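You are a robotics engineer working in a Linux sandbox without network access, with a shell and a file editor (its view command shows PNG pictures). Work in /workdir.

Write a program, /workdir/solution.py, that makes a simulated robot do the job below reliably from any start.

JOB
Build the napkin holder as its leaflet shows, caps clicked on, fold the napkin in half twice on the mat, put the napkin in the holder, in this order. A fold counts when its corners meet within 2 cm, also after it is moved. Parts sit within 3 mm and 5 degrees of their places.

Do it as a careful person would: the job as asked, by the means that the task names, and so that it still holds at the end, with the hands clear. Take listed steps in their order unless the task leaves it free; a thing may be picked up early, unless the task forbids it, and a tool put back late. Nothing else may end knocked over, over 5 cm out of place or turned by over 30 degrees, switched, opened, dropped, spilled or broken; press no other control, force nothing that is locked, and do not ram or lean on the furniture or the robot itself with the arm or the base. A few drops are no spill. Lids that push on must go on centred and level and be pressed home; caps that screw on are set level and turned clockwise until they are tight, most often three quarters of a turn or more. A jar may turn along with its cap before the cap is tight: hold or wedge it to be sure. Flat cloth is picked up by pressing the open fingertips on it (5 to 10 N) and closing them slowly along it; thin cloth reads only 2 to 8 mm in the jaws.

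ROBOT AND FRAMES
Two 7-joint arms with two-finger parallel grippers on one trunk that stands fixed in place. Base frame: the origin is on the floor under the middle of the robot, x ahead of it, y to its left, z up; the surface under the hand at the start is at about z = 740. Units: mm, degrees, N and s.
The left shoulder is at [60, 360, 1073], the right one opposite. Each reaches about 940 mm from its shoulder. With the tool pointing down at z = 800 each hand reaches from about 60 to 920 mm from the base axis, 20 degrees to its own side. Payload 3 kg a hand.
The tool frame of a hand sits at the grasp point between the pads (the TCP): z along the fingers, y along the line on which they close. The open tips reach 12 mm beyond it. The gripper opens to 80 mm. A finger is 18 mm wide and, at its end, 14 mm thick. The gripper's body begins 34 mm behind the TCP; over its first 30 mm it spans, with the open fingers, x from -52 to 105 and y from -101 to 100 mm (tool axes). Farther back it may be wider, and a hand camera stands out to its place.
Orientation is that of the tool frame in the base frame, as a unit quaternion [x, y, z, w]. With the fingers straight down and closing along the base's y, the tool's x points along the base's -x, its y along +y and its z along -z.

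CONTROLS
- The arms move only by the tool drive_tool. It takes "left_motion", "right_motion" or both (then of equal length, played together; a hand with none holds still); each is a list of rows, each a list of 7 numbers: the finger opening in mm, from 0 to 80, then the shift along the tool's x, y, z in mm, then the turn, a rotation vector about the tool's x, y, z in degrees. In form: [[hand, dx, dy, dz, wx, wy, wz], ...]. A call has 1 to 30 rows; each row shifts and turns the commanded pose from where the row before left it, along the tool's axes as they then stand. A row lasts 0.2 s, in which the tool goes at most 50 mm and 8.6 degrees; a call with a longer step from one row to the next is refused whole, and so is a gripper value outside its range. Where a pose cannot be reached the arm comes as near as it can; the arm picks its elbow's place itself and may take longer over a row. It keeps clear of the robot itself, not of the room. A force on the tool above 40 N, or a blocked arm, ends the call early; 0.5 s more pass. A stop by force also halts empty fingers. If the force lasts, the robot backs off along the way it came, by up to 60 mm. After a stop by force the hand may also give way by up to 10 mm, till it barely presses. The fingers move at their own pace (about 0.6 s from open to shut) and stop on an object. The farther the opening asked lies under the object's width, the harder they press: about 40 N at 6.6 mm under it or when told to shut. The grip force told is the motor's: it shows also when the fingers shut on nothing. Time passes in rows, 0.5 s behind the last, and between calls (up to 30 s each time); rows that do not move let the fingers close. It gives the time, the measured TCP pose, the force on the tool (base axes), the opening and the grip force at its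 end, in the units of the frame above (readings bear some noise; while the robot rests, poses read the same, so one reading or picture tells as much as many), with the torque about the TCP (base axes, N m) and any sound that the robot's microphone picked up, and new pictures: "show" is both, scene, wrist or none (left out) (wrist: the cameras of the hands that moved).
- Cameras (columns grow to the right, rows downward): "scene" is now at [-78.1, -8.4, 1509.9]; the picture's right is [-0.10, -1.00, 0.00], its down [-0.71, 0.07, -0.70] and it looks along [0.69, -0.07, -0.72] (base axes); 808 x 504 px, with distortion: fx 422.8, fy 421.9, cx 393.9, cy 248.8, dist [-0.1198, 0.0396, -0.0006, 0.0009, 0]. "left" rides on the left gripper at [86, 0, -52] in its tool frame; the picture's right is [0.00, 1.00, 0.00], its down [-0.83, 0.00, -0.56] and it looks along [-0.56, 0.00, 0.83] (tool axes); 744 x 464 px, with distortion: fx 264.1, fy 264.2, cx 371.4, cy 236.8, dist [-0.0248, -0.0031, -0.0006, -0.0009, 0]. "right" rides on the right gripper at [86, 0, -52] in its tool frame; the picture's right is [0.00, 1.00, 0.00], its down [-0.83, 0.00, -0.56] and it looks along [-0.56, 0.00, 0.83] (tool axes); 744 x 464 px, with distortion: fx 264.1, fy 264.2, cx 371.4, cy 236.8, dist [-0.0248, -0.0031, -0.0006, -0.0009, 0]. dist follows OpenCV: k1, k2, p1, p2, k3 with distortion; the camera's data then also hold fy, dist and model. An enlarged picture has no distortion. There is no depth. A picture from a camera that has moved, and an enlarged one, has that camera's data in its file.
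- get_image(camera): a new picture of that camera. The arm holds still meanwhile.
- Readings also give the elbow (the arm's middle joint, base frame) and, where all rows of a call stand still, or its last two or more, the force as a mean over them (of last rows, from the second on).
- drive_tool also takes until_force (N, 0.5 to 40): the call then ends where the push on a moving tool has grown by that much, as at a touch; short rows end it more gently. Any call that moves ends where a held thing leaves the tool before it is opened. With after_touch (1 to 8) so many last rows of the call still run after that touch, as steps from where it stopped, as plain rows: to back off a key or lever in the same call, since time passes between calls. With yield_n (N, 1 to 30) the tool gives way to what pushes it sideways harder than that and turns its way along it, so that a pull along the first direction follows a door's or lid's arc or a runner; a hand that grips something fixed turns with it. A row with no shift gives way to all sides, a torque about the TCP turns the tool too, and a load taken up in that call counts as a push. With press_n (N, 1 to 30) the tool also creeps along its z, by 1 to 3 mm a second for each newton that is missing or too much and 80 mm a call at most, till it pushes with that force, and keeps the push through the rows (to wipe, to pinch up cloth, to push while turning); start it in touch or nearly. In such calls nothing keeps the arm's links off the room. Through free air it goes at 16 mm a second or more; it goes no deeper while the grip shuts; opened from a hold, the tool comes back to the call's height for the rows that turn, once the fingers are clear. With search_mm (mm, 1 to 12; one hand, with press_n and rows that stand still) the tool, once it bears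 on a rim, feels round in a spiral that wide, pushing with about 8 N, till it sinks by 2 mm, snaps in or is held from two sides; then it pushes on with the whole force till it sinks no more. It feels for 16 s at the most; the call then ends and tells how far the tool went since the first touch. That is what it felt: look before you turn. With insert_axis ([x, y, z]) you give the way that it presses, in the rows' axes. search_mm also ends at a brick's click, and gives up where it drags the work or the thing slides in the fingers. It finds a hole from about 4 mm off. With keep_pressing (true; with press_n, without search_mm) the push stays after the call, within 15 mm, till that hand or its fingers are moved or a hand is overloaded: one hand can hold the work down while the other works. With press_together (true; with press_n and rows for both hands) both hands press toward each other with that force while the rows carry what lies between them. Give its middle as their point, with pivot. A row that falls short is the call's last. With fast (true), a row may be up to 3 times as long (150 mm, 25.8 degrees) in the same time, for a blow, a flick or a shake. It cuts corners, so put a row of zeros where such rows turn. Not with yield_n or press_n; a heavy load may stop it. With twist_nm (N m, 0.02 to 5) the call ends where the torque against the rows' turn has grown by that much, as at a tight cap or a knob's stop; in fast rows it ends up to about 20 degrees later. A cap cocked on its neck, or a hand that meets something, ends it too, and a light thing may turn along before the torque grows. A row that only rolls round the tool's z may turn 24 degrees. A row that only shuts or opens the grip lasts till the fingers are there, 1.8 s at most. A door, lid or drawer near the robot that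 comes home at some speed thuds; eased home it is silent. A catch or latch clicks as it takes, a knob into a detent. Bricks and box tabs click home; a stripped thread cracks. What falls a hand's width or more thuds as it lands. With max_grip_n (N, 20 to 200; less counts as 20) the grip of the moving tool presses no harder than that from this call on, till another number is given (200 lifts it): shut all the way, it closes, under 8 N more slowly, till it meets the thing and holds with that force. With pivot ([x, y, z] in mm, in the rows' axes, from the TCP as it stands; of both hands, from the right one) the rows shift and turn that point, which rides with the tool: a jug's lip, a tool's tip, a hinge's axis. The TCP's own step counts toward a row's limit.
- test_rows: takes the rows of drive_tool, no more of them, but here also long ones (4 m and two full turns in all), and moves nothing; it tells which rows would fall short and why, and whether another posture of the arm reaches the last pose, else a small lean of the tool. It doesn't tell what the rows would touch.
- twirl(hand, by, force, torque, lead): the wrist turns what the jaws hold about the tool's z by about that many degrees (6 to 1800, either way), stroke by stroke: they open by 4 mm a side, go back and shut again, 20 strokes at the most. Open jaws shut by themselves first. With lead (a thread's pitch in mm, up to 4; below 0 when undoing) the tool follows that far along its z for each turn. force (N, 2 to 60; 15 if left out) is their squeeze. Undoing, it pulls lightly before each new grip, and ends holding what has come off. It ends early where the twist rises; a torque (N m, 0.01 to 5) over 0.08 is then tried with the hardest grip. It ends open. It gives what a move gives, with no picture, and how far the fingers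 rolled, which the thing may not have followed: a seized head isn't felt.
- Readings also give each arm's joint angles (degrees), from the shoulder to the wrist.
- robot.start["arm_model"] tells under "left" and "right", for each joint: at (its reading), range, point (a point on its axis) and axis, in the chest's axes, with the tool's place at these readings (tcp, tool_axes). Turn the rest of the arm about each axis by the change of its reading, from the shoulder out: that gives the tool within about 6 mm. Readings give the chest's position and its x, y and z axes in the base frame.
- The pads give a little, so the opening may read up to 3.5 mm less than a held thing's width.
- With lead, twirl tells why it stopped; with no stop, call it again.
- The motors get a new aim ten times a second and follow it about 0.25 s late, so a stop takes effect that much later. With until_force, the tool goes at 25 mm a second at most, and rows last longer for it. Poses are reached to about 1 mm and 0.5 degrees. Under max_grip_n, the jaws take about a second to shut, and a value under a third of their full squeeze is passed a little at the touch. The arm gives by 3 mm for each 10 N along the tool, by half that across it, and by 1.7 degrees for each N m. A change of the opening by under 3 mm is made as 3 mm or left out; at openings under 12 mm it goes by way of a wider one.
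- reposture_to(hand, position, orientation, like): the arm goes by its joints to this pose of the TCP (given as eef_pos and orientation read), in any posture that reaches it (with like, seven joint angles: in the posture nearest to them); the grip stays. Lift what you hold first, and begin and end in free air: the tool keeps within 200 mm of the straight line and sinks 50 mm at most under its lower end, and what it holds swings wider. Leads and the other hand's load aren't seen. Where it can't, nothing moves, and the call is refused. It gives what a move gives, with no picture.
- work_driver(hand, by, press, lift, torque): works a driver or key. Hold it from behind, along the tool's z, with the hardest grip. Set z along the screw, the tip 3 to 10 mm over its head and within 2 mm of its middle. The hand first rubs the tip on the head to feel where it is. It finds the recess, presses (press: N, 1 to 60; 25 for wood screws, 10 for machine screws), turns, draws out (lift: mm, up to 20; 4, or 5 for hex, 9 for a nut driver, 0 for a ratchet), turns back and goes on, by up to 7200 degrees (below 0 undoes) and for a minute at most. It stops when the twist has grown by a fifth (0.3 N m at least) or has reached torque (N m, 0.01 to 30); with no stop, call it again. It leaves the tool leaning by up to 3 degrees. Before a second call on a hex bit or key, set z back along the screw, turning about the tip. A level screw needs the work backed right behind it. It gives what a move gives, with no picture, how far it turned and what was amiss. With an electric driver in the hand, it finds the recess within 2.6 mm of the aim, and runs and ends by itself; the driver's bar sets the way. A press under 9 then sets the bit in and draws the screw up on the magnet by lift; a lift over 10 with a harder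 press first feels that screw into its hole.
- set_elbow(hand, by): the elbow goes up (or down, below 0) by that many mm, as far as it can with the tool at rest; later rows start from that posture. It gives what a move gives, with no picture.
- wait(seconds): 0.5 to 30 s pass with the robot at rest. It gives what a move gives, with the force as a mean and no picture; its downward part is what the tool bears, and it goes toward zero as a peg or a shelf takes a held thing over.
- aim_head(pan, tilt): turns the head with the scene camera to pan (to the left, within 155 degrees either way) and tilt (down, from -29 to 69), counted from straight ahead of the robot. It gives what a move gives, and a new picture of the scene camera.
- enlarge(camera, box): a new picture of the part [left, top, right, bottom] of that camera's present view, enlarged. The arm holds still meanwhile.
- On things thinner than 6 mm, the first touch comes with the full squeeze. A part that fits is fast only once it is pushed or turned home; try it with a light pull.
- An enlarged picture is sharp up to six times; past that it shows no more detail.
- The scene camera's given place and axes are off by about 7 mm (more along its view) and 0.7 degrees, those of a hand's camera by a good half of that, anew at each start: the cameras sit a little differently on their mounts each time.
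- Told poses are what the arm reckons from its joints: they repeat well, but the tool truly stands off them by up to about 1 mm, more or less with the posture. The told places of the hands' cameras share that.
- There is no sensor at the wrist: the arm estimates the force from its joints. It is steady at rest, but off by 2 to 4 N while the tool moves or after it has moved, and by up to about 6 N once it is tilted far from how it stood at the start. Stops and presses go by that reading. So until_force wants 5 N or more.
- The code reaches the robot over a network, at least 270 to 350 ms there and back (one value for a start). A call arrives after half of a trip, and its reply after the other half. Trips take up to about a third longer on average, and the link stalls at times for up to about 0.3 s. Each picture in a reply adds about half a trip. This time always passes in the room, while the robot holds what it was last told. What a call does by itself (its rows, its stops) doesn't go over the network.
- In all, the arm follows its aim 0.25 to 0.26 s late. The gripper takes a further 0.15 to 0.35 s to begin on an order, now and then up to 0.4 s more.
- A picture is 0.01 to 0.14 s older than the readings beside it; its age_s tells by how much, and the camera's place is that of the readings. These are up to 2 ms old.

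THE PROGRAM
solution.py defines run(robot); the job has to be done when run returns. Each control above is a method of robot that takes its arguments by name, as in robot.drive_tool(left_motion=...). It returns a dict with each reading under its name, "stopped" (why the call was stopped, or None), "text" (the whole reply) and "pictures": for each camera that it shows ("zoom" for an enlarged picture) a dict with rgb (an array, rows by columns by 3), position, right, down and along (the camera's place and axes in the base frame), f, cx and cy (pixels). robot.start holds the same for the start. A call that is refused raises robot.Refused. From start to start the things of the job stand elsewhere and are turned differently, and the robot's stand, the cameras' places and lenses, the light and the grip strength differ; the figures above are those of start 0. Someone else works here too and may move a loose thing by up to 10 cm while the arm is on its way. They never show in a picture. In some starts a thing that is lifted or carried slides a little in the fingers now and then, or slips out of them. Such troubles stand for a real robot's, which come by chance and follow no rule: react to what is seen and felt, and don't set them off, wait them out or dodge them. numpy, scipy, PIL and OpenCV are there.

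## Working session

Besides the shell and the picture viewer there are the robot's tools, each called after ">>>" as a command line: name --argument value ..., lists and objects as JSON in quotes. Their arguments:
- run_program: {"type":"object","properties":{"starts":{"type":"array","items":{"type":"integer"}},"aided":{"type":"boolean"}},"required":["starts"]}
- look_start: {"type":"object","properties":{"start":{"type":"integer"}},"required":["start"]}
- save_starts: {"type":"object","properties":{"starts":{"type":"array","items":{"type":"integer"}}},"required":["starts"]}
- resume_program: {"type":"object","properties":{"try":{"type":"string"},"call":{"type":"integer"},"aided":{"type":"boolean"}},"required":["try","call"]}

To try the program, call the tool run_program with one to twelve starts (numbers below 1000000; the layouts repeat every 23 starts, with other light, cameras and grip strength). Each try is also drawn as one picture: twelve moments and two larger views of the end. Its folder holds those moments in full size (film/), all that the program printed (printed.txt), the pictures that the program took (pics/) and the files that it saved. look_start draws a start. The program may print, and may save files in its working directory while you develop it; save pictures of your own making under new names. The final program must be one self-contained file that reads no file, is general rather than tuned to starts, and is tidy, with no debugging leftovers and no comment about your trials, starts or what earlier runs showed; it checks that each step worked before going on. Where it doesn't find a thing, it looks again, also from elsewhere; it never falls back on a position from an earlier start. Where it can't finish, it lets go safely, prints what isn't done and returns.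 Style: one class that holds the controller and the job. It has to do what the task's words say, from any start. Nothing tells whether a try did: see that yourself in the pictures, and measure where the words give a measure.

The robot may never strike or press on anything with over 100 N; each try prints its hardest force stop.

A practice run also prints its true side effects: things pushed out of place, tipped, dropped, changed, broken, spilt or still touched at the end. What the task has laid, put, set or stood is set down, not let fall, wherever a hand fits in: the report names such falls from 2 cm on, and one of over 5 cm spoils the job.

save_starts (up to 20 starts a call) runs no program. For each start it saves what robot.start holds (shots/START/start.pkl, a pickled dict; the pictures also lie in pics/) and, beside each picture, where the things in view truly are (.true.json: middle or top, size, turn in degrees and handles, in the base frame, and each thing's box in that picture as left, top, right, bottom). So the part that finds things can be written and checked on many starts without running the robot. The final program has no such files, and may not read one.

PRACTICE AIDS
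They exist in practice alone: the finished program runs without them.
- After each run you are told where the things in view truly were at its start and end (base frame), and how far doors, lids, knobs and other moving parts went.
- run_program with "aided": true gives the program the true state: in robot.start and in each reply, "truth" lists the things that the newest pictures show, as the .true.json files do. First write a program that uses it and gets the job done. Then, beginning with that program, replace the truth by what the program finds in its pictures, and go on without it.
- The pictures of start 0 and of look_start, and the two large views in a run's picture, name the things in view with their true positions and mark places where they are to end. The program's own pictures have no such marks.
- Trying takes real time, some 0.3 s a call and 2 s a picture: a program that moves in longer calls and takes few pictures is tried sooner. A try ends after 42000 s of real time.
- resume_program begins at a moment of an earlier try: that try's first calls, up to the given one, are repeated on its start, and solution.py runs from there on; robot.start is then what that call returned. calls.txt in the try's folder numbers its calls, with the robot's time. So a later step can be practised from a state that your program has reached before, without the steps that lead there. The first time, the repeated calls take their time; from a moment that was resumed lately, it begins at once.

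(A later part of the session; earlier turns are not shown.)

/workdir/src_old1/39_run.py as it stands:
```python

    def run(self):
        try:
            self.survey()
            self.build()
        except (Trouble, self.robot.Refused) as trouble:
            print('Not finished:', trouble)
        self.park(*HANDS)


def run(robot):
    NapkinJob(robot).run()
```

```bash
cd /workdir; cat src/27_find.py src/28_arm.py
```

```text
# ---------------------------------------------------------------- finding things

def bar_kernel(length, width, yaw, step, offset=(0, 0), radius=None):
    """A filter that averages over a turned rectangle of a plan."""
    cells = np.arange(-round((radius or length * 0.75) / step), round((radius or length * 0.75) / step) + 1) * step
    local = np.stack(np.broadcast_arrays(cells[:, None], cells[None]), -1) @ spin(yaw)[:2, :2] - offset
    weight = np.clip((vec(length, width) / 2 - np.abs(local)) / step + 0.5, 0, 1).prod(-1)
    return np.float32(weight / weight.sum())


def smooth(image, kernel):
    return cv2.filter2D(np.float32(image), -1, kernel, borderType=cv2.BORDER_CONSTANT)


def find_square(places, within, around, side, yaws, least):
    """The pose of the square on a plan that gathers most of one score within it and of another around it."""
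    step, best = norm(places[1, 0] - places[0, 0]), (least, None)
    for yaw in yaws:
        inner, outer = (bar_kernel(size, size, yaw, step, radius=0.85 * side) for size in (side, side + 40))
        ring = np.maximum(outer - inner * outer.max() / inner.max(), 0)
        score = smooth(within, inner) + smooth(around, ring / ring.sum())
        index = np.unravel_index(score.argmax(), score.shape)
        best = max(best, (score[index], frame(at(places[index], TABLE), spin(yaw))), key=lambda pair: pair[0])
    return best[1]


def find_holder(view):
    """The wooden square of the holder's base, roughly, or None."""
    places, tint, seen = plan(view, TABLE + FLOOR, (600, -100), (330, 620), 5)
    wood, ground = has_colour(tint, 'wood') & seen, has_colour(tint, 'table', 'mat') & seen
    return find_square(places, wood * 1.0 - ground, ground * 0.5 - wood, 2 * BASE_HALF, range(-45, 45, 3), 0.35)


def find_mat(view):
    """The mat, which the napkin may cover in part, or None."""
    places, tint, seen = plan(view, TABLE, (700, 200), (380, 560), 4)
    mat, table = has_colour(tint, 'mat') & seen, has_colour(tint, 'table') & seen
    return find_square(places, mat * 2.0 - table, table * 0.5 - mat, 2 * MAT_HALF, range(-6, 7, 2), 0.4)


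def napkin_plan(view, middle, half):
    """The places of a plan of the view, which of them the napkin covers, and which of them are seen."""
    places, tint, seen = plan(view, TABLE + 2, middle, half, 1.5)
    labels, count = ndimage.label(ndimage.binary_opening(has_colour(tint, 'white', 'check', 'blue') & seen, iterations=3))
    checks = np.bincount(labels[has_colour(tint, 'check')], minlength=count + 2)[1:]
    return places, ndimage.binary_fill_holes(labels == 1 + checks.argmax()) & (checks.max() > 200), seen


def sides_of(corners):
    return zip(corners, np.roll(corners, -1, 0))


def find_napkin(view, middle, half):
    """The four corners of the napkin's outline, counterclockwise, and the share of its rim that lies on
    straight sides between them. None if the view doesn't show all four sides."""
    places, cloth, seen = napkin_plan(view, middle, half)
    rim = places[cloth & ~ndimage.binary_erosion(cloth) & ndimage.binary_erosion(seen, iterations=6)]
    if len(rim) < 100:
        return None
    corners = np.c_[cv2.boxPoints(cv2.minAreaRect(np.float32(rim[:, :2]))), np.full(4, TABLE)]
    for tolerance in (25, 12, 6, 4):
        lines, straight = [], np.zeros(len(rim), bool)
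        for a, b in sides_of(corners):
            along, aside, _ = apply(inverse(frame(a, spin(bearing(b - a)))), rim).T
            straight |= np.abs(aside) < tolerance
            near = rim[(np.abs(aside) < tolerance) & (along > tolerance) & (along < norm(b - a) - tolerance)]
            if len(near) < 15:
                return None
            dx, dy, x, y = cv2.fitLine(np.float32(near[:, :2]), cv2.DIST_L1, 0, 0.01, 0.01).ravel()
            lines.append(np.cross((x, y, 1), (dx, dy, 0)))
        meetings = np.cross(np.roll(lines, 1, 0), lines)
        corners[:, :2] = meetings[:, :2] / meetings[:, 2:]
    return corners, straight.mean()


def napkin_lies_at(view, corners):
    """Whether each side of the napkin that lies near a hand's camera is where these corners put it."""
    places, cloth, seen = napkin_plan(view, corners.mean(0)[:2], 260)
    depths = np.array([(places - a) @ heading(bearing(b - a) + 90) for a, b in sides_of(corners)])
    depth = depths.min(0)
    local = apply(inverse(frame(at(view['tool'][:3, 3], TABLE), spin(yaw_of(view['tool'])))), places)
    band = seen & (np.abs(depth) > 7) & (np.abs(depth) < 19) & (norm(local) < 200) & (local[..., 0] > -90)
    sides = [band & (depths.argmin(0) == side) for side in range(4)]
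    return all(np.mean(cloth[side] == (depth[side] > 0)) > 0.72 for side in sides if side.sum() > 500)


def cloth_at(view, place, xs, ys):
    """Whether the napkin shows at each point of a grid in a frame on the table."""
    points = apply(place, np.stack(np.broadcast_arrays(xs[:, None], ys[None], 1.5), -1))
    return has_colour(sample(view['tint'], project(view, points)), 'white', 'check', 'blue')


def edge_offset(view, place, reach):
    """How far along a frame's x axis the napkin's edge lies, if it is within this reach. Else None."""
    xs = np.arange(reach, -reach, -0.5)
    cloth = cloth_at(view, place, xs, np.arange(-10, 11, 2))
    agreement = np.cumsum(1 - 2 * cloth, axis=0) + cloth.sum(0)
    clear = (agreement.max(0) > 0.85 * len(xs)) & cloth[-4] & ~cloth[4]
    return np.median(xs[agreement.argmax(0)][clear]) - 0.25 if clear.mean() > 0.5 else None


def room_under_arch(view):
    """How much of the table shows between the jaws under a raised edge of the napkin, in square mm."""
    under = frame(at(view['tool'][:3, 3], TABLE), spin(yaw_of(view['tool'])))
    return (~cloth_at(view, under, np.arange(-14, -3, 0.5) + AT_EDGE, np.arange(-10, 10, 0.5))).sum() / 4


def grain_runs_along_x(view, holder):
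    cells = np.arange(-80.0, 81, 2)
    floor = apply(holder, np.stack(np.broadcast_arrays(cells[:, None], cells[None], FLOOR), -1))
    shade = cv2.GaussianBlur(sample(view['tint'], project(view, floor))[..., 2], (0, 0), 1.5)
    return np.abs(np.diff(shade.mean(0))).mean() > np.abs(np.diff(shade.mean(1))).mean()


def find_panels(view, colour, middle, half):
    """Rough poses of the panels of one colour that stand in the rack: long, thin, bright strips."""
    step = 1.5
    places, tint, seen = plan(view, TABLE + RACK_FLOOR + PANEL_HIGH, middle, half, step)
    light = np.exp(tint[..., 2] - np.median(tint[..., 2][seen])) if seen.any() else seen * 0.0
    image = np.float32(np.where(has_colour(tint, colour), light, 0.4 * np.minimum(light, 1.2)) * seen)
    size = max(image.shape)
    best, best_yaw = np.zeros(image.shape, np.float32), np.zeros(image.shape)
    for yaw in np.arange(-90, 90, 1.5):
        to_turned = cv2.getRotationMatrix2D((image.shape[1] / 2, image.shape[0] / 2), -yaw, 1)
        to_turned[:, 2] += (size - vec(*image.shape[::-1])) / 2
        turned = cv2.blur(cv2.warpAffine(image, to_turned, (size, size)), (3, 1))
        ridge = np.clip(turned - np.maximum(np.roll(turned, 5, 1), np.roll(turned, -5, 1)), -0.2, 0.5)
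        quarter = cv2.blur(ridge, (1, 33))
        score = cv2.blur(ridge, (1, 137)) / 2 + np.min([np.roll(quarter, k, 0) for k in (-50, -17, 17, 50)], 0) / 2
        score = cv2.warpAffine(score, to_turned, image.shape[::-1], flags=cv2.INTER_LINEAR | cv2.WARP_INVERSE_MAP)
        best_yaw[score > best] = yaw
        best = np.maximum(best, score)
    found = []
    for index in peaks(best, 0.16, 4):
        pose = frame(at(places[index], TABLE + RACK_FLOOR), spin(best_yaw[index]))
        if all(np.any(np.abs(apply(inverse(other), pose[:3, 3])[:2]) > (150, 22)) for other in found):
            found.append(pose)
    return found


def find_caps(view, middle, half):
    """Rough places of round white things of a cap's size on the table."""
    step = 1.5
    places, tint, seen = plan(view, TABLE + CAP_HIGH / 2, middle, half, step)
    white = has_colour(tint, 'white', 'check') & seen
    cells = np.arange(-16, 17) * step
    radius = np.hypot(cells[:, None], cells[None])
    core, ring = np.float32(radius < 9), np.float32((radius > 16) & (radius < 22))
    score = smooth(white, core / core.sum()) - smooth(white | ~seen, ring / ring.sum())
    score = cv2.GaussianBlur(score, (0, 0), 1.5)
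    return [frame(at(places[index], TABLE)) for index in peaks(score, 0.4, 18 / step)]


def find_leaflet(view, beyond):
    """The foot of what stands behind the work, as a frame with x pointing away from the robot, or None."""
    step = 2
    places, tint, seen = plan(view, TABLE, (beyond[0] + 170, beyond[1]), (170, 200), step)
    standing = ndimage.minimum_filter1d(~has_colour(tint, 'table', 'mat') & seen, 25, axis=0, origin=-12)
    first = standing.argmax(0)
    columns = np.flatnonzero(standing.any(0) & has_colour(tint[first - 4, np.arange(len(first))], 'table') & (first > 4))
    feet = places[first[columns], columns]
    if len(feet) < 30:
        return None
    feet = feet[np.abs(feet[:, 0] - np.median(feet[:, 0])) < 6]
    if len(feet) < 20:
        return None
    slope = np.clip(np.polyfit(feet[:, 1], feet[:, 0], 1)[0], -0.05, 0.05)
    return frame(feet.mean(0), spin(-np.degrees(slope)))


def panel_colour(view, pose):
    """Whether the top of the panel at this pose is blue or white; None if neither."""
    strip = apply(pose, [[(x, 0, PANEL_HIGH) for x in np.linspace(-95, 95, 40)]])
    pixels = project(view, strip)
    seen = inside(view, pixels, 2) & (sample(view['covered'], pixels) < 0.5)
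    tint = sample(view['tint'], pixels)[seen]
    return next((name for name in ('blue', 'white') if len(tint) > 8 and has_colour(tint, name).mean() > 0.6), None)


def stands_out_white(view, pose):
    """How much whiter it is within a cap's outline than just around it."""
    rim = project(view, apply(pose, cap_outline(apply(inverse(pose), view['camera'][:3, 3]))[0]))
    rings = rim.mean(0) + (rim - rim.mean(0)) * vec(0.3, 0.7, 1.3, 1.5)[:, None, None]
    white = has_colour(sample(view['tint'], rings), 'white', 'check')
    return white[:2].mean() - white[2:].mean() if inside(view, rim).all() else 0.0


# ---------------------------------------------------------------- the arms

def shoulder(hand):
    return vec(60, 360 * SIDE[hand], 1073)


def stretch(hand, pose):
    """The distance from the shoulder to the wrist joint with the tool at this pose."""
    fingers = pose[:3, 2]
    back = shoulder(hand) - pose[:3, 3] + 207 * fingers
    return norm(back - 88 * unit(back - (back @ fingers) * fingers))


def twist(hand, pose):
    """How far the wrist's last joint is from the middle of its range at this pose."""
    return wrap(SIDE[hand] * (yaw_and_lean(pose)[0] - bearing(pose[:3, 3] - shoulder(hand))) + 45)


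def strain(hand, pose):
    """A cost that grows as the arm nears its limits."""
    length, turned = stretch(hand, pose), abs(twist(hand, pose))
    if length > MOST_STRETCH or turned > MOST_TWIST:
        return np.inf
    return (max(0, length - 660, 320 - length) / 12) ** 2 + (max(0, turned - 100) / 20) ** 2 + length / 500


def within_reach(hand, pose):
    """The pose, drawn in toward the shoulder as far as needed."""
    while stretch(hand, pose) > MOST_STRETCH - 15:
        pose = shifted(pose, 5 * unit(at(shoulder(hand) - pose[:3, 3], 0)))
    return pose


def leaning(hand, point, yaw):
    """The tool at this point and yaw, leaning no more than the arm needs to reach it."""
    toward = bearing(point - shoulder(hand))
    return next((pose for pose in (tool(point, yaw, lean, toward) for lean in range(30))
                 if stretch(hand, pose) < MOST_STRETCH - 8), tool(point, yaw, 30, toward))


def way_point(hand, pose):
    """A pose as seven numbers that can be blended: position, yaw within the wrist's range, lean."""
    yaw = bearing(pose[:3, 3] - shoulder(hand)) + SIDE[hand] * (twist(hand, pose) - 45)
    return np.r_[pose[:3, 3], yaw, yaw_and_lean(pose)[1]]


def motion_rows(points, openings):
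    """The rows of drive_tool that lead through these way points."""
    poses = [frame(p[:3], turn(p[4:]) @ spin(p[3]) @ DOWN) for p in points]
    steps = [inverse(a) @ b for a, b in zip(poses, poses[1:])]
    return [np.r_[opening, step[:3, 3], rotvec_of(step[:3, :3])].tolist() for opening, step in zip(openings, steps)]


def misfit(one, other):
    """Distance and angle between two poses."""
    step = inverse(one) @ other
    return norm(step[:3, 3]), norm(rotvec_of(step[:3, :3]))


def surface_points(boxes):
    points = [np.zeros((0, 3))]
    for middle, half in boxes:
        axes = [np.linspace(-h, h, 2 + int(h / 4)) for h in half]
        grid = np.stack(np.meshgrid(*axes), -1).reshape(-1, 3)
        points.append(apply(middle, grid[(np.abs(grid) > half - 1e-6).any(1)]))
    return np.concatenate(points)


@functools.lru_cache(maxsize=None)
def room_around_hand(opening):
    """The distance to the hand on a 4 mm grid in the tool's frame, and where that grid begins."""
    grid = np.stack(np.mgrid[-80:133:4, -128:129:4, -260:41:4], -1)
    return distance_to_boxes(hand_boxes(opening), grid.reshape(-1, 3)).reshape(grid.shape[:3]), grid[0, 0, 0]


def crowding(pose, opening, obstacles):
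    """A cost that grows as the hand at this pose nears the obstacles."""
    distances, origin = room_around_hand(opening)
    room = ndimage.map_coordinates(distances, ((apply(inverse(pose), obstacles) - origin) / 4).T, order=1, cval=99).min(initial=99)
    return np.inf if room < 2 else (max(0, 14 - room) / 3) ** 2


def cheapest(options, extra_cost, enough=12):
    """Of (cost, option) pairs, the one that costs least with its extra cost. That is only worked out
    where it can matter, and only till there are enough workable options."""
    best = (np.inf, None)
    for cost, option in sorted(options, key=lambda pair: pair[0]):
        if cost >= best[0] or not enough:
            break
        cost += extra_cost(option)
        enough -= cost < np.inf
        best = min(best, (cost, option), key=lambda pair: pair[0])
    return best


def hand_pair(grip, half, height, ahead=0.0, pitch=0.0):
    """The tools on either side of a frame on the table, with their cameras outward. One that leans stands higher."""
    poses = {}
    for hand in HANDS:
        pose = leaning(hand, apply(grip, (ahead, SIDE[hand] * half, height)), yaw_of(grip) - 90 * SIDE[hand])
        lift = 0.4 * norm(yaw_and_lean(pose)[1]) * (height < 50)
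        poses[hand] = frame(pose[:3, 3] + (0, 0, lift), turn(pitch * grip[:3, 1]) @ pose[:3, :3])
    return poses


def pair_distance(grip, half, ahead=0.0):
    """How far from its shoulder the farther hand of such a pair is."""
    return max(norm((apply(grip, (ahead, SIDE[hand] * half, 0)) - shoulder(hand))[:2]) for hand in HANDS)


def arms_cost(poses):
    """A cost that grows as the wrists and forearms, taken as discs seen from above, near each other."""
    along, inward, radii = vec((0, 0, 50), (-88, 0, 55), (-88, 85, 45), (-200, 70, 40), (-300, 0, 60)).T
    discs = []
    for hand, pose in poses.items():
        flange = at(pose[:3, 3] - 207 * pose[:3, 2], 0)
        forearm = frame(flange, spin(bearing(flange - shoulder(hand)) - SIDE[hand] * 20))
        discs.append(apply(forearm, np.c_[along, -SIDE[hand] * inward, 0 * along]))
    room = (norm(discs[0][:, None] - discs[1]) - radii[:, None] - radii).min()
    return np.inf if room < 0 else (max(0, 30 - room) / 8) ** 2


def pair_cost(poses, opening, obstacles):
    return arms_cost(poses) + sum(crowding(pose, opening, obstacles) + strain(hand, pose) / 10 + (norm(yaw_and_lean(pose)[1]) / 12) ** 2
                                  for hand, pose in poses.items())


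def path_cost(release, way, path, half, obstacles):
    """The cost of the worst station as a pair of hands lays the napkin down and opens."""
    return max(pair_cost(hand_pair(release, half, height, way * ahead), 4 if ahead > 0 else 30, obstacles) for ahead, height in path)


def cloth_outline(release, way, half, far=SPAN[1]):
    """About where the napkin lies once it is released."""
    corners = ((SPAN[0], -1), (far, -1), (far, 1), (SPAN[0], 1))
    return apply(release, [(way * ahead, way * side * (half + INSET), 0) for ahead, side in corners])
```

```bash
cd /workdir; cat src/30_job.py src/39_run.py
```

```text
# ---------------------------------------------------------------- the job

class Trouble(Exception):
    """A step didn't work."""


class Misfit(Trouble):
    """A part is still held, but doesn't sit in the fingers as it should or doesn't go in."""


class NapkinJob:
    def __init__(self, robot):
        self.robot = robot
        self.reading = dict(robot.start)
        self.grip = dict.fromkeys(HANDS, 80.0)
        self.mount = {}
        self.cast = dict.fromkeys(HANDS + ('scene',), np.zeros(2))
        self.holder = self.leaflet = self.rack = self.mat = self.napkin = None
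        self.seated, self.capped = set(), set()
        self.loose_panels, self.loose_caps = [], []
        self.folds, self.stowed = 0, False
        self.crease = self.open_side = np.zeros(3)

    # ------------------------------------------------------------ moving

    def call(self, control, **arguments):
        reply = getattr(self.robot, control)(**arguments)
        self.reading.update(reply)
        return reply

    def pose(self, hand):
        return frame(self.reading[hand + '_eef_pos'], Rotation.from_quat(self.reading[hand + '_orientation']).as_matrix())

    def width(self, hand):
        return self.reading[hand + '_width']

    def drive(self, ways, step=40.0, opening=None, **options):
        """Moves the hands in step with each other through their lists of poses, and the jaws to `opening` meanwhile."""
        points = {hand: [way_point(hand, self.pose(hand))] for hand in ways}
        count = 0
        for goals in zip(*ways.values()):
            legs = {hand: way_point(hand, goal) - points[hand][-1] for hand, goal in zip(ways, goals)}
            rows = 1 + int(max(max(norm(leg[:3]) / step, (abs(leg[3]) + norm(leg[4:])) / 8) for leg in legs.values()))
            for hand, leg in legs.items():
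                points[hand] += [points[hand][-1] + leg * k / rows for k in range(1, rows + 1)]
            count += rows
        openings = {hand: np.linspace(self.grip[hand], self.grip[hand] if opening is None else opening, count + 1)[1:] for hand in ways}
        self.grip.update({hand: float(openings[hand][-1]) for hand in ways})
        for first in range(0, count, 30):
            motions = {hand + '_motion': motion_rows(points[hand][first:first + 31], openings[hand][first:]) for hand in ways}
            reply = self.call('drive_tool', **motions, **options)
            if reply['stopped']:
                break
        return reply

    def move(self, ways, step=40.0, tolerance=4.0, **options):
        """Like drive, but the hands have to get there."""
        for _ in range(3):
            stopped = self.drive(ways, step, **options)['stopped']
            if stopped:
                raise Trouble(f'a move was stopped: {stopped}')
            ways = {hand: way[-1:] for hand, way in ways.items()}
            distance, angle = np.max([misfit(self.pose(hand), way[0]) for hand, way in ways.items()], axis=0)
            if distance < tolerance and angle < tolerance:
                return
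        if distance > tolerance + 4 or angle > tolerance + 2:
            raise Trouble('a hand fell short of its goal')

    def travel(self, goals, **options):
        """Takes the hands up, across and down to their goals."""
        ways = {}
        for hand, goal in goals.items():
            start = self.pose(hand)
            low = TRAVEL if norm(start[:2, 3] - goal[:2, 3]) > 30 or misfit(start, goal)[1] > 10 else 0
            ways[hand] = [raised(start, max(start[2, 3], low)), raised(goal, max(goal[2, 3], low)), goal]
        self.move(ways, **options)

    def hold_still(self, hands, rows=1, **options):
        return self.call('drive_tool', **{hand + '_motion': [[self.grip[hand]] + [0] * 6] * rows for hand in hands}, **options)

    def set_grip(self, hands, opening):
        self.grip.update(dict.fromkeys(hands, float(opening)))
        self.hold_still(hands, 2)

    def rise(self, hands, z=HOVER):
        """Draws the hands straight up, slowly at first."""
        low = [hand for hand in hands if self.pose(hand)[2, 3] < z - 5]
        if low:
            self.move({hand: [raised(self.pose(hand), z)] for hand in low}, step=15)

    def swing_elbow(self, hand, swing):
        """Gives the arm a posture with the upper arm turned outward by about this angle; the tool ends where it is."""
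        angles, pose = self.reading[hand + '_joint angles'], self.pose(hand)
        if angles[1] < 0 or not -20 < angles[2] - swing < 40:
            inward = -SIDE[hand] * bearing(pose[:3, 3] - shoulder(hand))
            like = (inward - 0.7 * swing, 35, swing, angles[3], -0.6 * swing, angles[5], twist(hand, pose) - 45 + 0.4 * swing)
            self.call('reposture_to', hand=hand, position=self.reading[hand + '_eef_pos'],
                      orientation=self.reading[hand + '_orientation'], like=[float(angle) for angle in like])

    def park(self, *hands):
        rests = {hand: tool((480, 700 * SIDE[hand], 1020), 0) for hand in hands}
        away = {hand: rest for hand, rest in rests.items() if misfit(self.pose(hand), rest)[0] > 20}
        if away:
            self.travel(away)
        for hand in away:
            self.swing_elbow(hand, 15)

    def make_room_for(self, hand):
        self.park(*(other for other in HANDS if other != hand))

    # ------------------------------------------------------------ looking

    def look(self, camera):
        picture = self.call('get_image', camera=camera)['pictures'][camera]
        tint = tints(picture['rgb'])
        self.cast[camera] = colour_cast(tint, self.cast[camera])
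        tint[..., :2] -= self.cast[camera]
        view = dict(picture, tint=tint, smooth=cv2.GaussianBlur(np.float32(picture['rgb']), (0, 0), 0.6),
                    camera=nudged(camera_pose(picture), self.mount.get(camera, np.zeros(6))),
                    covered=np.zeros(tint.shape[:2], np.float32))
        if camera == 'scene':
            return view
        view.update(tool=self.pose(camera), opening=self.width(camera))
        view = masked(view, moved_boxes(view['tool'], grown(hand_boxes(0)[6:7], 4)))
        view['body'] = view['covered']
        return masked(view, moved_boxes(view['tool'], grown(finger_boxes(view['opening']), 4)))

    def views(self, hand, point, yaw=0.0, heights=(930, 1060)):
        """Views of a place from above, then from higher up and from either side."""
        self.make_room_for(hand)
        for aside, z in [(0, z) for z in heights] + [(130, heights[-1]), (-130, heights[-1])]:
            place = at(point, z) + spin(yaw) @ (0.3 * (865 - z), aside, 0)
            self.travel({hand: within_reach(hand, tool(place, yaw))})
            yield self.look(hand)

    def overviews(self):
        """Views of the table from the head, with the hands out of the way."""
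        self.park(*HANDS)
        for pan, tilt in ((0, 47), (-22, 50), (22, 50), (0, 60)):
            self.call('aim_head', pan=pan, tilt=tilt)
            yield self.look('scene')

    def track_holder(self, view, spans=(8, 8, 2, 2)):
        """The holder's pose in this view if it is about where it was, else None."""
        pose, support = track(view, holder_outline(self.seated, self.capped), self.holder, spans, tilt=0.3)
        if support < 0.72:
            return None
        self.holder = levelled(pose, TABLE)
        return frame(pose[:3, 3], self.holder[:3, :3])

    def spot_holder(self, view):
        """Takes the holder's rough place from a view that shows it anywhere."""
        rough = find_holder(view)
        if rough is not None:
            before = 0 if self.holder is None else yaw_of(self.holder)
            self.holder = frame(rough[:3, 3], spin(before + wrap(yaw_of(rough) - before, 90)))
        return rough is not None

    def measure_holder(self, hand):
        """Looks at the holder from above; the first time, this also calibrates the hand's camera."""
        self.make_room_for(hand)
        for attempt in range(5):
            if self.holder is None or attempt in (2, 4):
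                if not any(self.spot_holder(view) for view in self.overviews()):
                    break
            yaw = wrap(yaw_of(self.holder), 90)
            view = next(self.views(hand, self.holder[:3, 3], yaw, heights=(930 if attempt != 1 else 1000,)))
            if hand in self.mount and self.track_holder(view) is not None:
                return view
            if not self.spot_holder(view):
                continue
            if hand in self.mount:
                if self.track_holder(view, (20, 20, 2, 4)) is not None:
                    return view
                continue
            mount, pose, support = calibrate(view, self.holder, holder_outline(self.seated, self.capped))
            if support > 0.75 and norm(pose[:2, 3] - view['tool'][:2, 3]) < 180:
                self.mount[hand], self.holder = mount, levelled(pose, TABLE)
                return dict(view, camera=nudged(view['camera'], mount))
        raise Trouble("the holder isn't found")

    def built_boxes(self):
        """The holder with what is on it so far."""
        parts = [panel_box(slot_frame(side)) for side in self.seated] + [cap_box(cap_frame(k)) for k in self.capped]
        return moved_boxes(self.holder, holder_boxes() + parts)

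    def obstacles(self, but=None):
        """Points on everything that the hands have to keep clear of."""
        boxes = self.built_boxes()
        boxes += [panel_box(pose) for _, pose in self.loose_panels if pose is not but]
        boxes += [cap_box(pose) for pose in self.loose_caps if pose is not but]
        if self.leaflet is not None:
            boxes.append(box(self.leaflet @ frame((-3, 0, 0), turn((0, 27, 0))), (0, 1), (-500, 400), (0, 200)))
        return surface_points(boxes)

    def survey(self):
        """Finds the holder, which way its grain runs, and the leaflet that stands behind it."""
        for hand in HANDS:
            view = self.measure_holder(hand)
        if not grain_runs_along_x(view, self.holder):
            self.holder = self.holder @ frame((0, 0, 0), spin(90))
        self.see_caps()

    def see_panels(self, view):
        """Lists the panels that stand in the rack, as this view shows them."""
        view = masked(view, grown(self.built_boxes(), 3))
        found = []
        for colour in ('blue', 'white'):
            for rough in find_panels(view, colour, view['tool'][:2, 3], 260)[:5]:
                pose, support = track(view, panel_outline(), rough, (8, 3, 1, 2))
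                if support > 0.85 and panel_colour(view, pose) == colour:
                    found.append((colour, levelled(pose, TABLE + RACK_FLOOR)))
        self.loose_panels = found

    def find_panel(self, colour):
        """Looks for a panel of this colour: in the rack, and for the rack if that is not yet known."""
        for attempt in range(2):
            if self.rack is None or attempt:
                near = self.holder[:2, 3] - (0, 200)
                spotted = (find_panels(masked(view, grown(self.built_boxes(), 25)), colour, near, (250, 300))
                           for view in self.overviews())
                self.rack = next((poses[0][:3, 3] for poses in spotted if poses), at(near, TABLE))
            for view in self.views('right', self.rack, heights=(910, 1000)):
                self.see_panels(view)
                if any(name == colour for name, _ in self.loose_panels):
                    self.rack = np.mean([pose[:3, 3] for _, pose in self.loose_panels], axis=0)
                    return
        raise Trouble(f'no {colour} panel is found')

    def caps_in(self, view, middle, half):
        """The caps that stand on the table in this part of a view."""
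        view = masked(view, grown(self.built_boxes(), 1))
        found = []
        for rough in find_caps(view, middle, half):
            pose, support = track(view, cap_outline, rough, (6, 6, 0.3, 0))
            pose = frame(at(pose[:3, 3], TABLE))
            found.append((support + stands_out_white(view, pose), pose))
        return distinct([pose for score, pose in sorted(found, key=lambda pair: -pair[0]) if score > 1.62], 15)

    def see_caps(self):
        """Lists the loose caps, and notes where the leaflet stands."""
        middle, wanted = self.holder[:3, 3] + (130, 0, 0), 4 - len(self.capped)
        self.loose_caps = []
        for view in self.views('right', middle, heights=(950, 1040)):
            leaflet = find_leaflet(view, middle)
            self.leaflet = self.leaflet if leaflet is None else leaflet
            self.loose_caps = distinct(self.loose_caps + self.caps_in(view, middle[:2] - (50, 0), (280, 400)), 15)[:wanted]
            if len(self.loose_caps) == wanted and self.leaflet is not None:
                return

    # ------------------------------------------------------------ handling parts

    def pick(self, hand, part, locate, grasp, opening, widths):
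        """Takes the part that stands at this pose. `locate(view, pose)` gives its pose in a close view,
        `grasp` is the tool's pose on the part, and `widths` what the jaws should then read."""
        self.make_room_for(hand)
        self.grip[hand] = float(opening)
        for _ in range(4):
            self.travel({hand: raised(part @ grasp, HOVER)})
            part = locate(self.look(hand), part)
            if misfit(self.pose(hand), raised(part @ grasp, HOVER))[0] < 6:
                break
        else:
            raise Trouble("the part doesn't stay where it is")
        goal = part @ grasp
        self.move({hand: [raised(goal, 822)]}, step=10, tolerance=1.5)
        self.move({hand: [goal]}, step=10, tolerance=1.5, until_force=9)
        held = inverse(self.pose(hand)) @ part
        self.take(hand, widths)
        return held

    def take(self, hand, widths):
        """Shuts the jaws on a part that should read between these widths, and lifts it."""
        opening = self.grip[hand]
        self.set_grip([hand], 0)
        if not widths[0] < self.width(hand) < widths[1]:
            self.set_grip([hand], opening)
            raise Trouble('the jaws missed the part')
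        self.rise([hand], 850)

    def set_down(self, hand, held, yaw, force):
        """Lowers the held part, turned to this yaw, till it bears on the middle of the holder's floor."""
        self.rise([hand], TRAVEL)
        for attempt in range(3):
            goal = frame(at(self.holder[:3, 3], TABLE + FLOOR), spin(yaw)) @ inverse(held)
            self.travel({hand: shifted(goal, (0, 0, 100))})
            before = self.holder
            if self.track_holder(self.look(hand)) is None:
                self.measure_holder(hand)
            if misfit(before, self.holder)[0] < 10:
                break
        self.move({hand: [shifted(goal, (0, 0, 45))]}, step=15)
        self.drive({hand: [shifted(goal, (0, 0, -8))]}, step=3, until_force=force)
        return goal @ held

    def line_up(self, hand, held, shape, locate_held, above):
        """Brings the held part to the pose `above` on the holder, by pictures that show both.
        Returns the part's pose in the hand and the holder's pose as the last picture shows it."""
        hover = 30
        for _ in range(10):
            self.travel({hand: shifted(self.holder @ above, (0, 0, hover)) @ inverse(held)}, step=40 if hover else 12)
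            view = self.look(hand)
            held = inverse(view['tool']) @ locate_held(view, view['tool'] @ held)
            holder = self.track_holder(masked(view, grown([shape(view['tool'] @ held)], 1)))
            if holder is None:
                self.rise([hand], TRAVEL)
                self.measure_holder(hand)
                hover = 30
            elif hover:
                hover = 0
            else:
                return held, holder
        raise Misfit("the part can't be lined up with the holder")

    def settle(self, hand, goal, tolerance):
        """Corrects the tool till it stands this close to the goal, sideways."""
        for _ in range(6):
            if norm(self.pose(hand)[:2, 3] - goal[:2, 3]) < tolerance:
                break
            self.drive({hand: [goal]}, step=10)

    def loosen(self, hand, opening):
        """Takes the load off the tool, then opens the jaws."""
        for _ in range(4):
            push = self.reading[hand + '_contact_force'][2]
            if push < 5:
                break
            self.drive({hand: [shifted(self.pose(hand), (0, 0, 0.3 * push))]}, step=2)
        self.set_grip([hand], opening)

    def let_go(self, hand, opening):
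        self.loosen(hand, opening)
        self.rise([hand], 850)

    def run(self):
        try:
            self.survey()
            self.build()
            self.fold_and_stow()
        except (Trouble, self.robot.Refused) as trouble:
            print('Not finished:', trouble)
        self.park(*HANDS)


def run(robot):
    NapkinJob(robot).run()
```

```bash
cd /workdir; cat src/32_build.py
```

```text
    # ------------------------------------------------------------ building the holder

    def plan_panel(self, colour, sides):
        """The hand, panel, grasp and seat that leave the most room."""
        options = []
        for panel in (pose for name, pose in self.loose_panels if name == colour):
            obstacles = self.obstacles(but=panel)
            for hand, lean in itertools.product(HANDS, (0, 12, -12)):
                grasp = tool((-19, 0, 32), 0, lean)

                def cost(pose):
                    effort = strain(hand, pose @ grasp)
                    return effort + crowding(pose @ grasp, 16, obstacles) / 10 if effort < np.inf else effort
                ends = [frame((0, 0, 0), spin(yaw)) for yaw in (0, 180)]
                source = min((panel @ end for end in ends), key=cost)
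                side, seat = min(((side, slot_frame(side) @ end) for side in sides for end in ends),
                                 key=lambda pair: cost(self.holder @ pair[1]))
                total = cost(source) + cost(self.holder @ seat) + abs(lean) / 2
                options.append((total, hand, source, grasp, side, seat))
        total, *best = min(options, key=lambda option: option[0])
        if total == np.inf:
            raise Trouble(f'no {colour} panel can be brought to its slot')
        return best

    def slot_in(self, hand, held, locate_held, seat):
        """Rolls the panel so that one bottom edge leads, slides that edge into both slots, rights the panel and
        lowers it. The loose holder gives way to the panel and so lines up with it."""
        inward = np.sign(apply(inverse(self.holder @ seat), shoulder(hand))[1])
        edge = frame((0, inward * PANEL_THICK / 2, 0))

        def entering(along, aside, depth, roll):
            lead = frame((along, inward * aside, POST_TOP - FLOOR - depth), turn((-inward * roll, 0, 0)))
            return seat @ lead @ inverse(edge)

        above = entering(0, 0.8, -9, 15)
        held, holder = self.line_up(hand, held, panel_box, locate_held, above)
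        self.settle(hand, holder @ above @ inverse(held), 0.7)
        stages = [(0, 0.8, -2, 15), (0, 0.8, 2.2, 15), (3, 0.8, 2.6, 15), (3, 0.8, 2.6, 15), (-3, 0.8, 3, 15), (-3, 0.8, 3, 15),
                  (-1.5, 3, 3.6, 15), (-1.5, 5, 4.2, 15), (-1.5, 5, 4.5, 10), (-1.5, 4.5, 7, 4), (-1.5, 4.5, 12, 0)]
        self.move({hand: [holder @ entering(*stage) @ inverse(held) for stage in stages]}, step=1.5, tolerance=10)
        home = (holder @ seat @ inverse(held))[2, 3]
        self.drive({hand: [raised(self.pose(hand), home - 1.5)]}, step=4, until_force=10)
        if self.pose(hand)[2, 3] > home + 2:
            raise Misfit("the panel doesn't go into its slots")

    def regrip_panel(self, hand, grasp, seat):
        """Stands the held panel on the holder's floor, which levels it, and takes it anew."""
        yaw = yaw_of(self.holder @ seat)
        yaw = min((yaw - 25, yaw + 25), key=lambda y: strain(hand, frame(at(self.holder[:3, 3], TABLE), spin(y)) @ grasp))
        panel = self.set_down(hand, inverse(grasp), yaw, 11)
        self.loosen(hand, 14)
        self.move({hand: [panel @ grasp]}, step=3)
        view = self.look(hand)
        panel, support = track(dict(view, covered=view['body']), panel_outline(whole=True), panel, (10, 2, 0.5, 1))
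        if support > 0.8:
            self.move({hand: [levelled(panel, TABLE + FLOOR) @ grasp]}, step=3, tolerance=1.5)
        held = inverse(self.pose(hand)) @ levelled(panel, TABLE + FLOOR)
        self.take(hand, (3, 8))
        return held

    def fit_panel(self, colour, sides):
        def locate(view, pose):
            pose, support = track(view, panel_outline(), pose, (6, 4, 0.5, 1.5))
            if support < 0.8 or panel_colour(view, pose) != colour:
                raise Trouble(f"the {colour} panel isn't where it was")
            return levelled(pose, TABLE + RACK_FLOOR)

        def locate_held(view, pose):
            pose, support = track(dict(view, covered=view['body']), panel_outline(whole=True), pose, (1.2, 0.8, 1, 0.4), tilt=0.4)
            if support < 0.8:
                raise Misfit(f'the {colour} panel has shifted in the fingers')
            return pose

        self.find_panel(colour)
        hand, source, grasp, side, seat = self.plan_panel(colour, sides)
        held = self.pick(hand, source, locate, grasp, 18, (3, 8))
        for _ in range(5):
            try:
                self.slot_in(hand, held, locate_held, seat)
                break
            except Misfit:
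                held = self.regrip_panel(hand, grasp, seat)
        else:
            self.set_down(hand, held, yaw_of(self.holder @ seat) + 25, 8)
            self.let_go(hand, 20)
            raise Trouble(f"the {colour} panel doesn't go into its slots")
        self.let_go(hand, 20)
        self.seated.add(side)

    def plan_cap(self):
        """The hand, cap, grasp and seat to go on with, chosen so that the other caps find a place too."""
        corners = sorted(set(range(4)) - self.capped)
        styles = list(itertools.product(HANDS, (0, 12, -12, 22, -22)))

        def best_way(hand, lean, place, obstacles):
            grasp = tool((0, 0, 14.3 + abs(lean) / 9), 0, lean)
            poses = [frame(place, spin(yaw)) for yaw in range(-180, 180, 15)]
            efforts = sorted((strain(hand, pose @ grasp) + abs(twist(hand, pose @ grasp) - 45) / 200, k) for k, pose in enumerate(poses))
            best = (np.inf, poses[0], grasp)
            for effort, k in efforts:
                if effort < best[0]:
                    best = min(best, (effort + crowding(poses[k] @ grasp, 34, obstacles), poses[k], grasp), key=lambda way: way[0])
            return best

        picks, places = {}, {}
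        for index, cap in enumerate(self.loose_caps):
            obstacles = self.obstacles(but=cap)
            picks.update({(index, style): best_way(*style, cap[:3, 3], obstacles) for style in styles})
        leaflet = self.obstacles()
        leaflet = leaflet[leaflet[:, 2] > TABLE + PEG_TOP + 1]
        for corner, style in itertools.product(corners, styles):
            places[corner, style] = best_way(*style, (self.holder @ cap_frame(corner))[:3, 3], leaflet)

        def pairing(index, corner):
            cost, style = min((picks[index, s][0] + places[corner, s][0] + abs(s[1]) / 4, s) for s in styles)
            return min(cost, 1000), index, corner, style
        count = min(len(corners), len(self.loose_caps))
        plans = [[pairing(*pair) for pair in zip(indices, order)] for indices in itertools.combinations(range(len(self.loose_caps)), count)
                 for order in itertools.permutations(corners, count)]
        cost, index, corner, style = min(min(plans, key=lambda steps: sum(step[0] for step in steps)), default=(1000,) * 4)
        if cost >= 1000:
            raise Trouble('no cap can be brought to a post')
        _, source, grasp = picks[index, style]
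        return style[0], source, grasp, corner, inverse(self.holder) @ places[corner, style][1]

    def fit_cap(self):
        def locate(view, pose):
            caps = self.caps_in(view, pose[:2, 3], 30)
            if not caps:
                raise Trouble("the cap isn't where it was")
            return frame(min((cap[:3, 3] for cap in caps), key=lambda place: norm(place - pose[:3, 3])), pose[:3, :3])

        def locate_held(view, pose):
            return pose

        self.see_caps()
        hand, source, grasp, corner, seat = self.plan_cap()
        held = self.pick(hand, source, locate, grasp, 34, (17, 24))
        held[1, 3] = 0
        try:
            clicked = self.set_on_peg(hand, held, locate_held, seat)
        except Misfit:
            self.set_down(hand, held, yaw_of(self.holder @ seat), 6)
            self.let_go(hand, 34)
            raise
        self.let_go(hand, 34)
        self.capped.add(corner)
        if not clicked:
            self.click_on(hand, corner)

    def set_on_peg(self, hand, held, locate_held, seat):
        """Lowers the held cap over the peg with a light push. Returns whether it clicked already."""
        for offset in (0, 1.5, -1.5, 0, 3, -3):
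            above = seat @ frame((offset, 0, 13))
            held, holder = self.line_up(hand, held, cap_box, locate_held, above)
            self.settle(hand, holder @ above @ inverse(held), 0.7)
            home = (holder @ seat @ inverse(held))[2, 3]
            reply = self.drive({hand: [raised(self.pose(hand), home - 1.5)]}, step=1.5, until_force=7)
            if self.pose(hand)[2, 3] < home + 3.5:
                return 'snap' in str(reply.get('heard'))
            self.rise([hand], 850)
        raise Misfit("the cap doesn't go over its peg")

    def click_on(self, hand, corner):
        """Presses on the cap's top with the shut fingertips till it clicks."""
        for force in (28, 33):
            top = apply(self.holder @ cap_frame(corner), (0, 0, CAP_HIGH))
            touching = leaning(hand, top, yaw_and_lean(self.pose(hand))[0]) @ frame((0, 0, -12))
            self.grip[hand] = 0.0
            self.travel({hand: shifted(touching, (0, 0, 30))})
            if self.track_holder(self.look(hand)) is None or norm(apply(self.holder @ cap_frame(corner), (0, 0, CAP_HIGH)) - top) > 4:
                self.measure_holder(hand)
                continue
            push = unit(touching[:3, 2] + (0, 0, -1))
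            self.move({hand: [shifted(touching, (0, 0, 8))]}, step=8)
            reply = self.drive({hand: [touching, shifted(touching, push * (0.3 * force + 3))]}, step=1.2, until_force=force)
            self.rise([hand], 850)
            if 'snap' in str(reply.get('heard')):
                return
        raise Trouble("the cap doesn't click on")

    def persist(self, step, done, tries):
        """Repeats a step till it is done."""
        while not done():
            try:
                step()
            except Trouble as trouble:
                print(f'{trouble}')
                tries -= 1
                if not tries:
                    raise
                self.rise(HANDS, TRAVEL)

    def build(self):
        for colour, sides in (('blue', {1, 3}), ('white', {0, 2})):
            self.persist(lambda: self.fit_panel(colour, sides - self.seated), lambda: sides <= self.seated, 3)
        self.persist(self.fit_cap, lambda: len(self.capped) == 4, 3)
```

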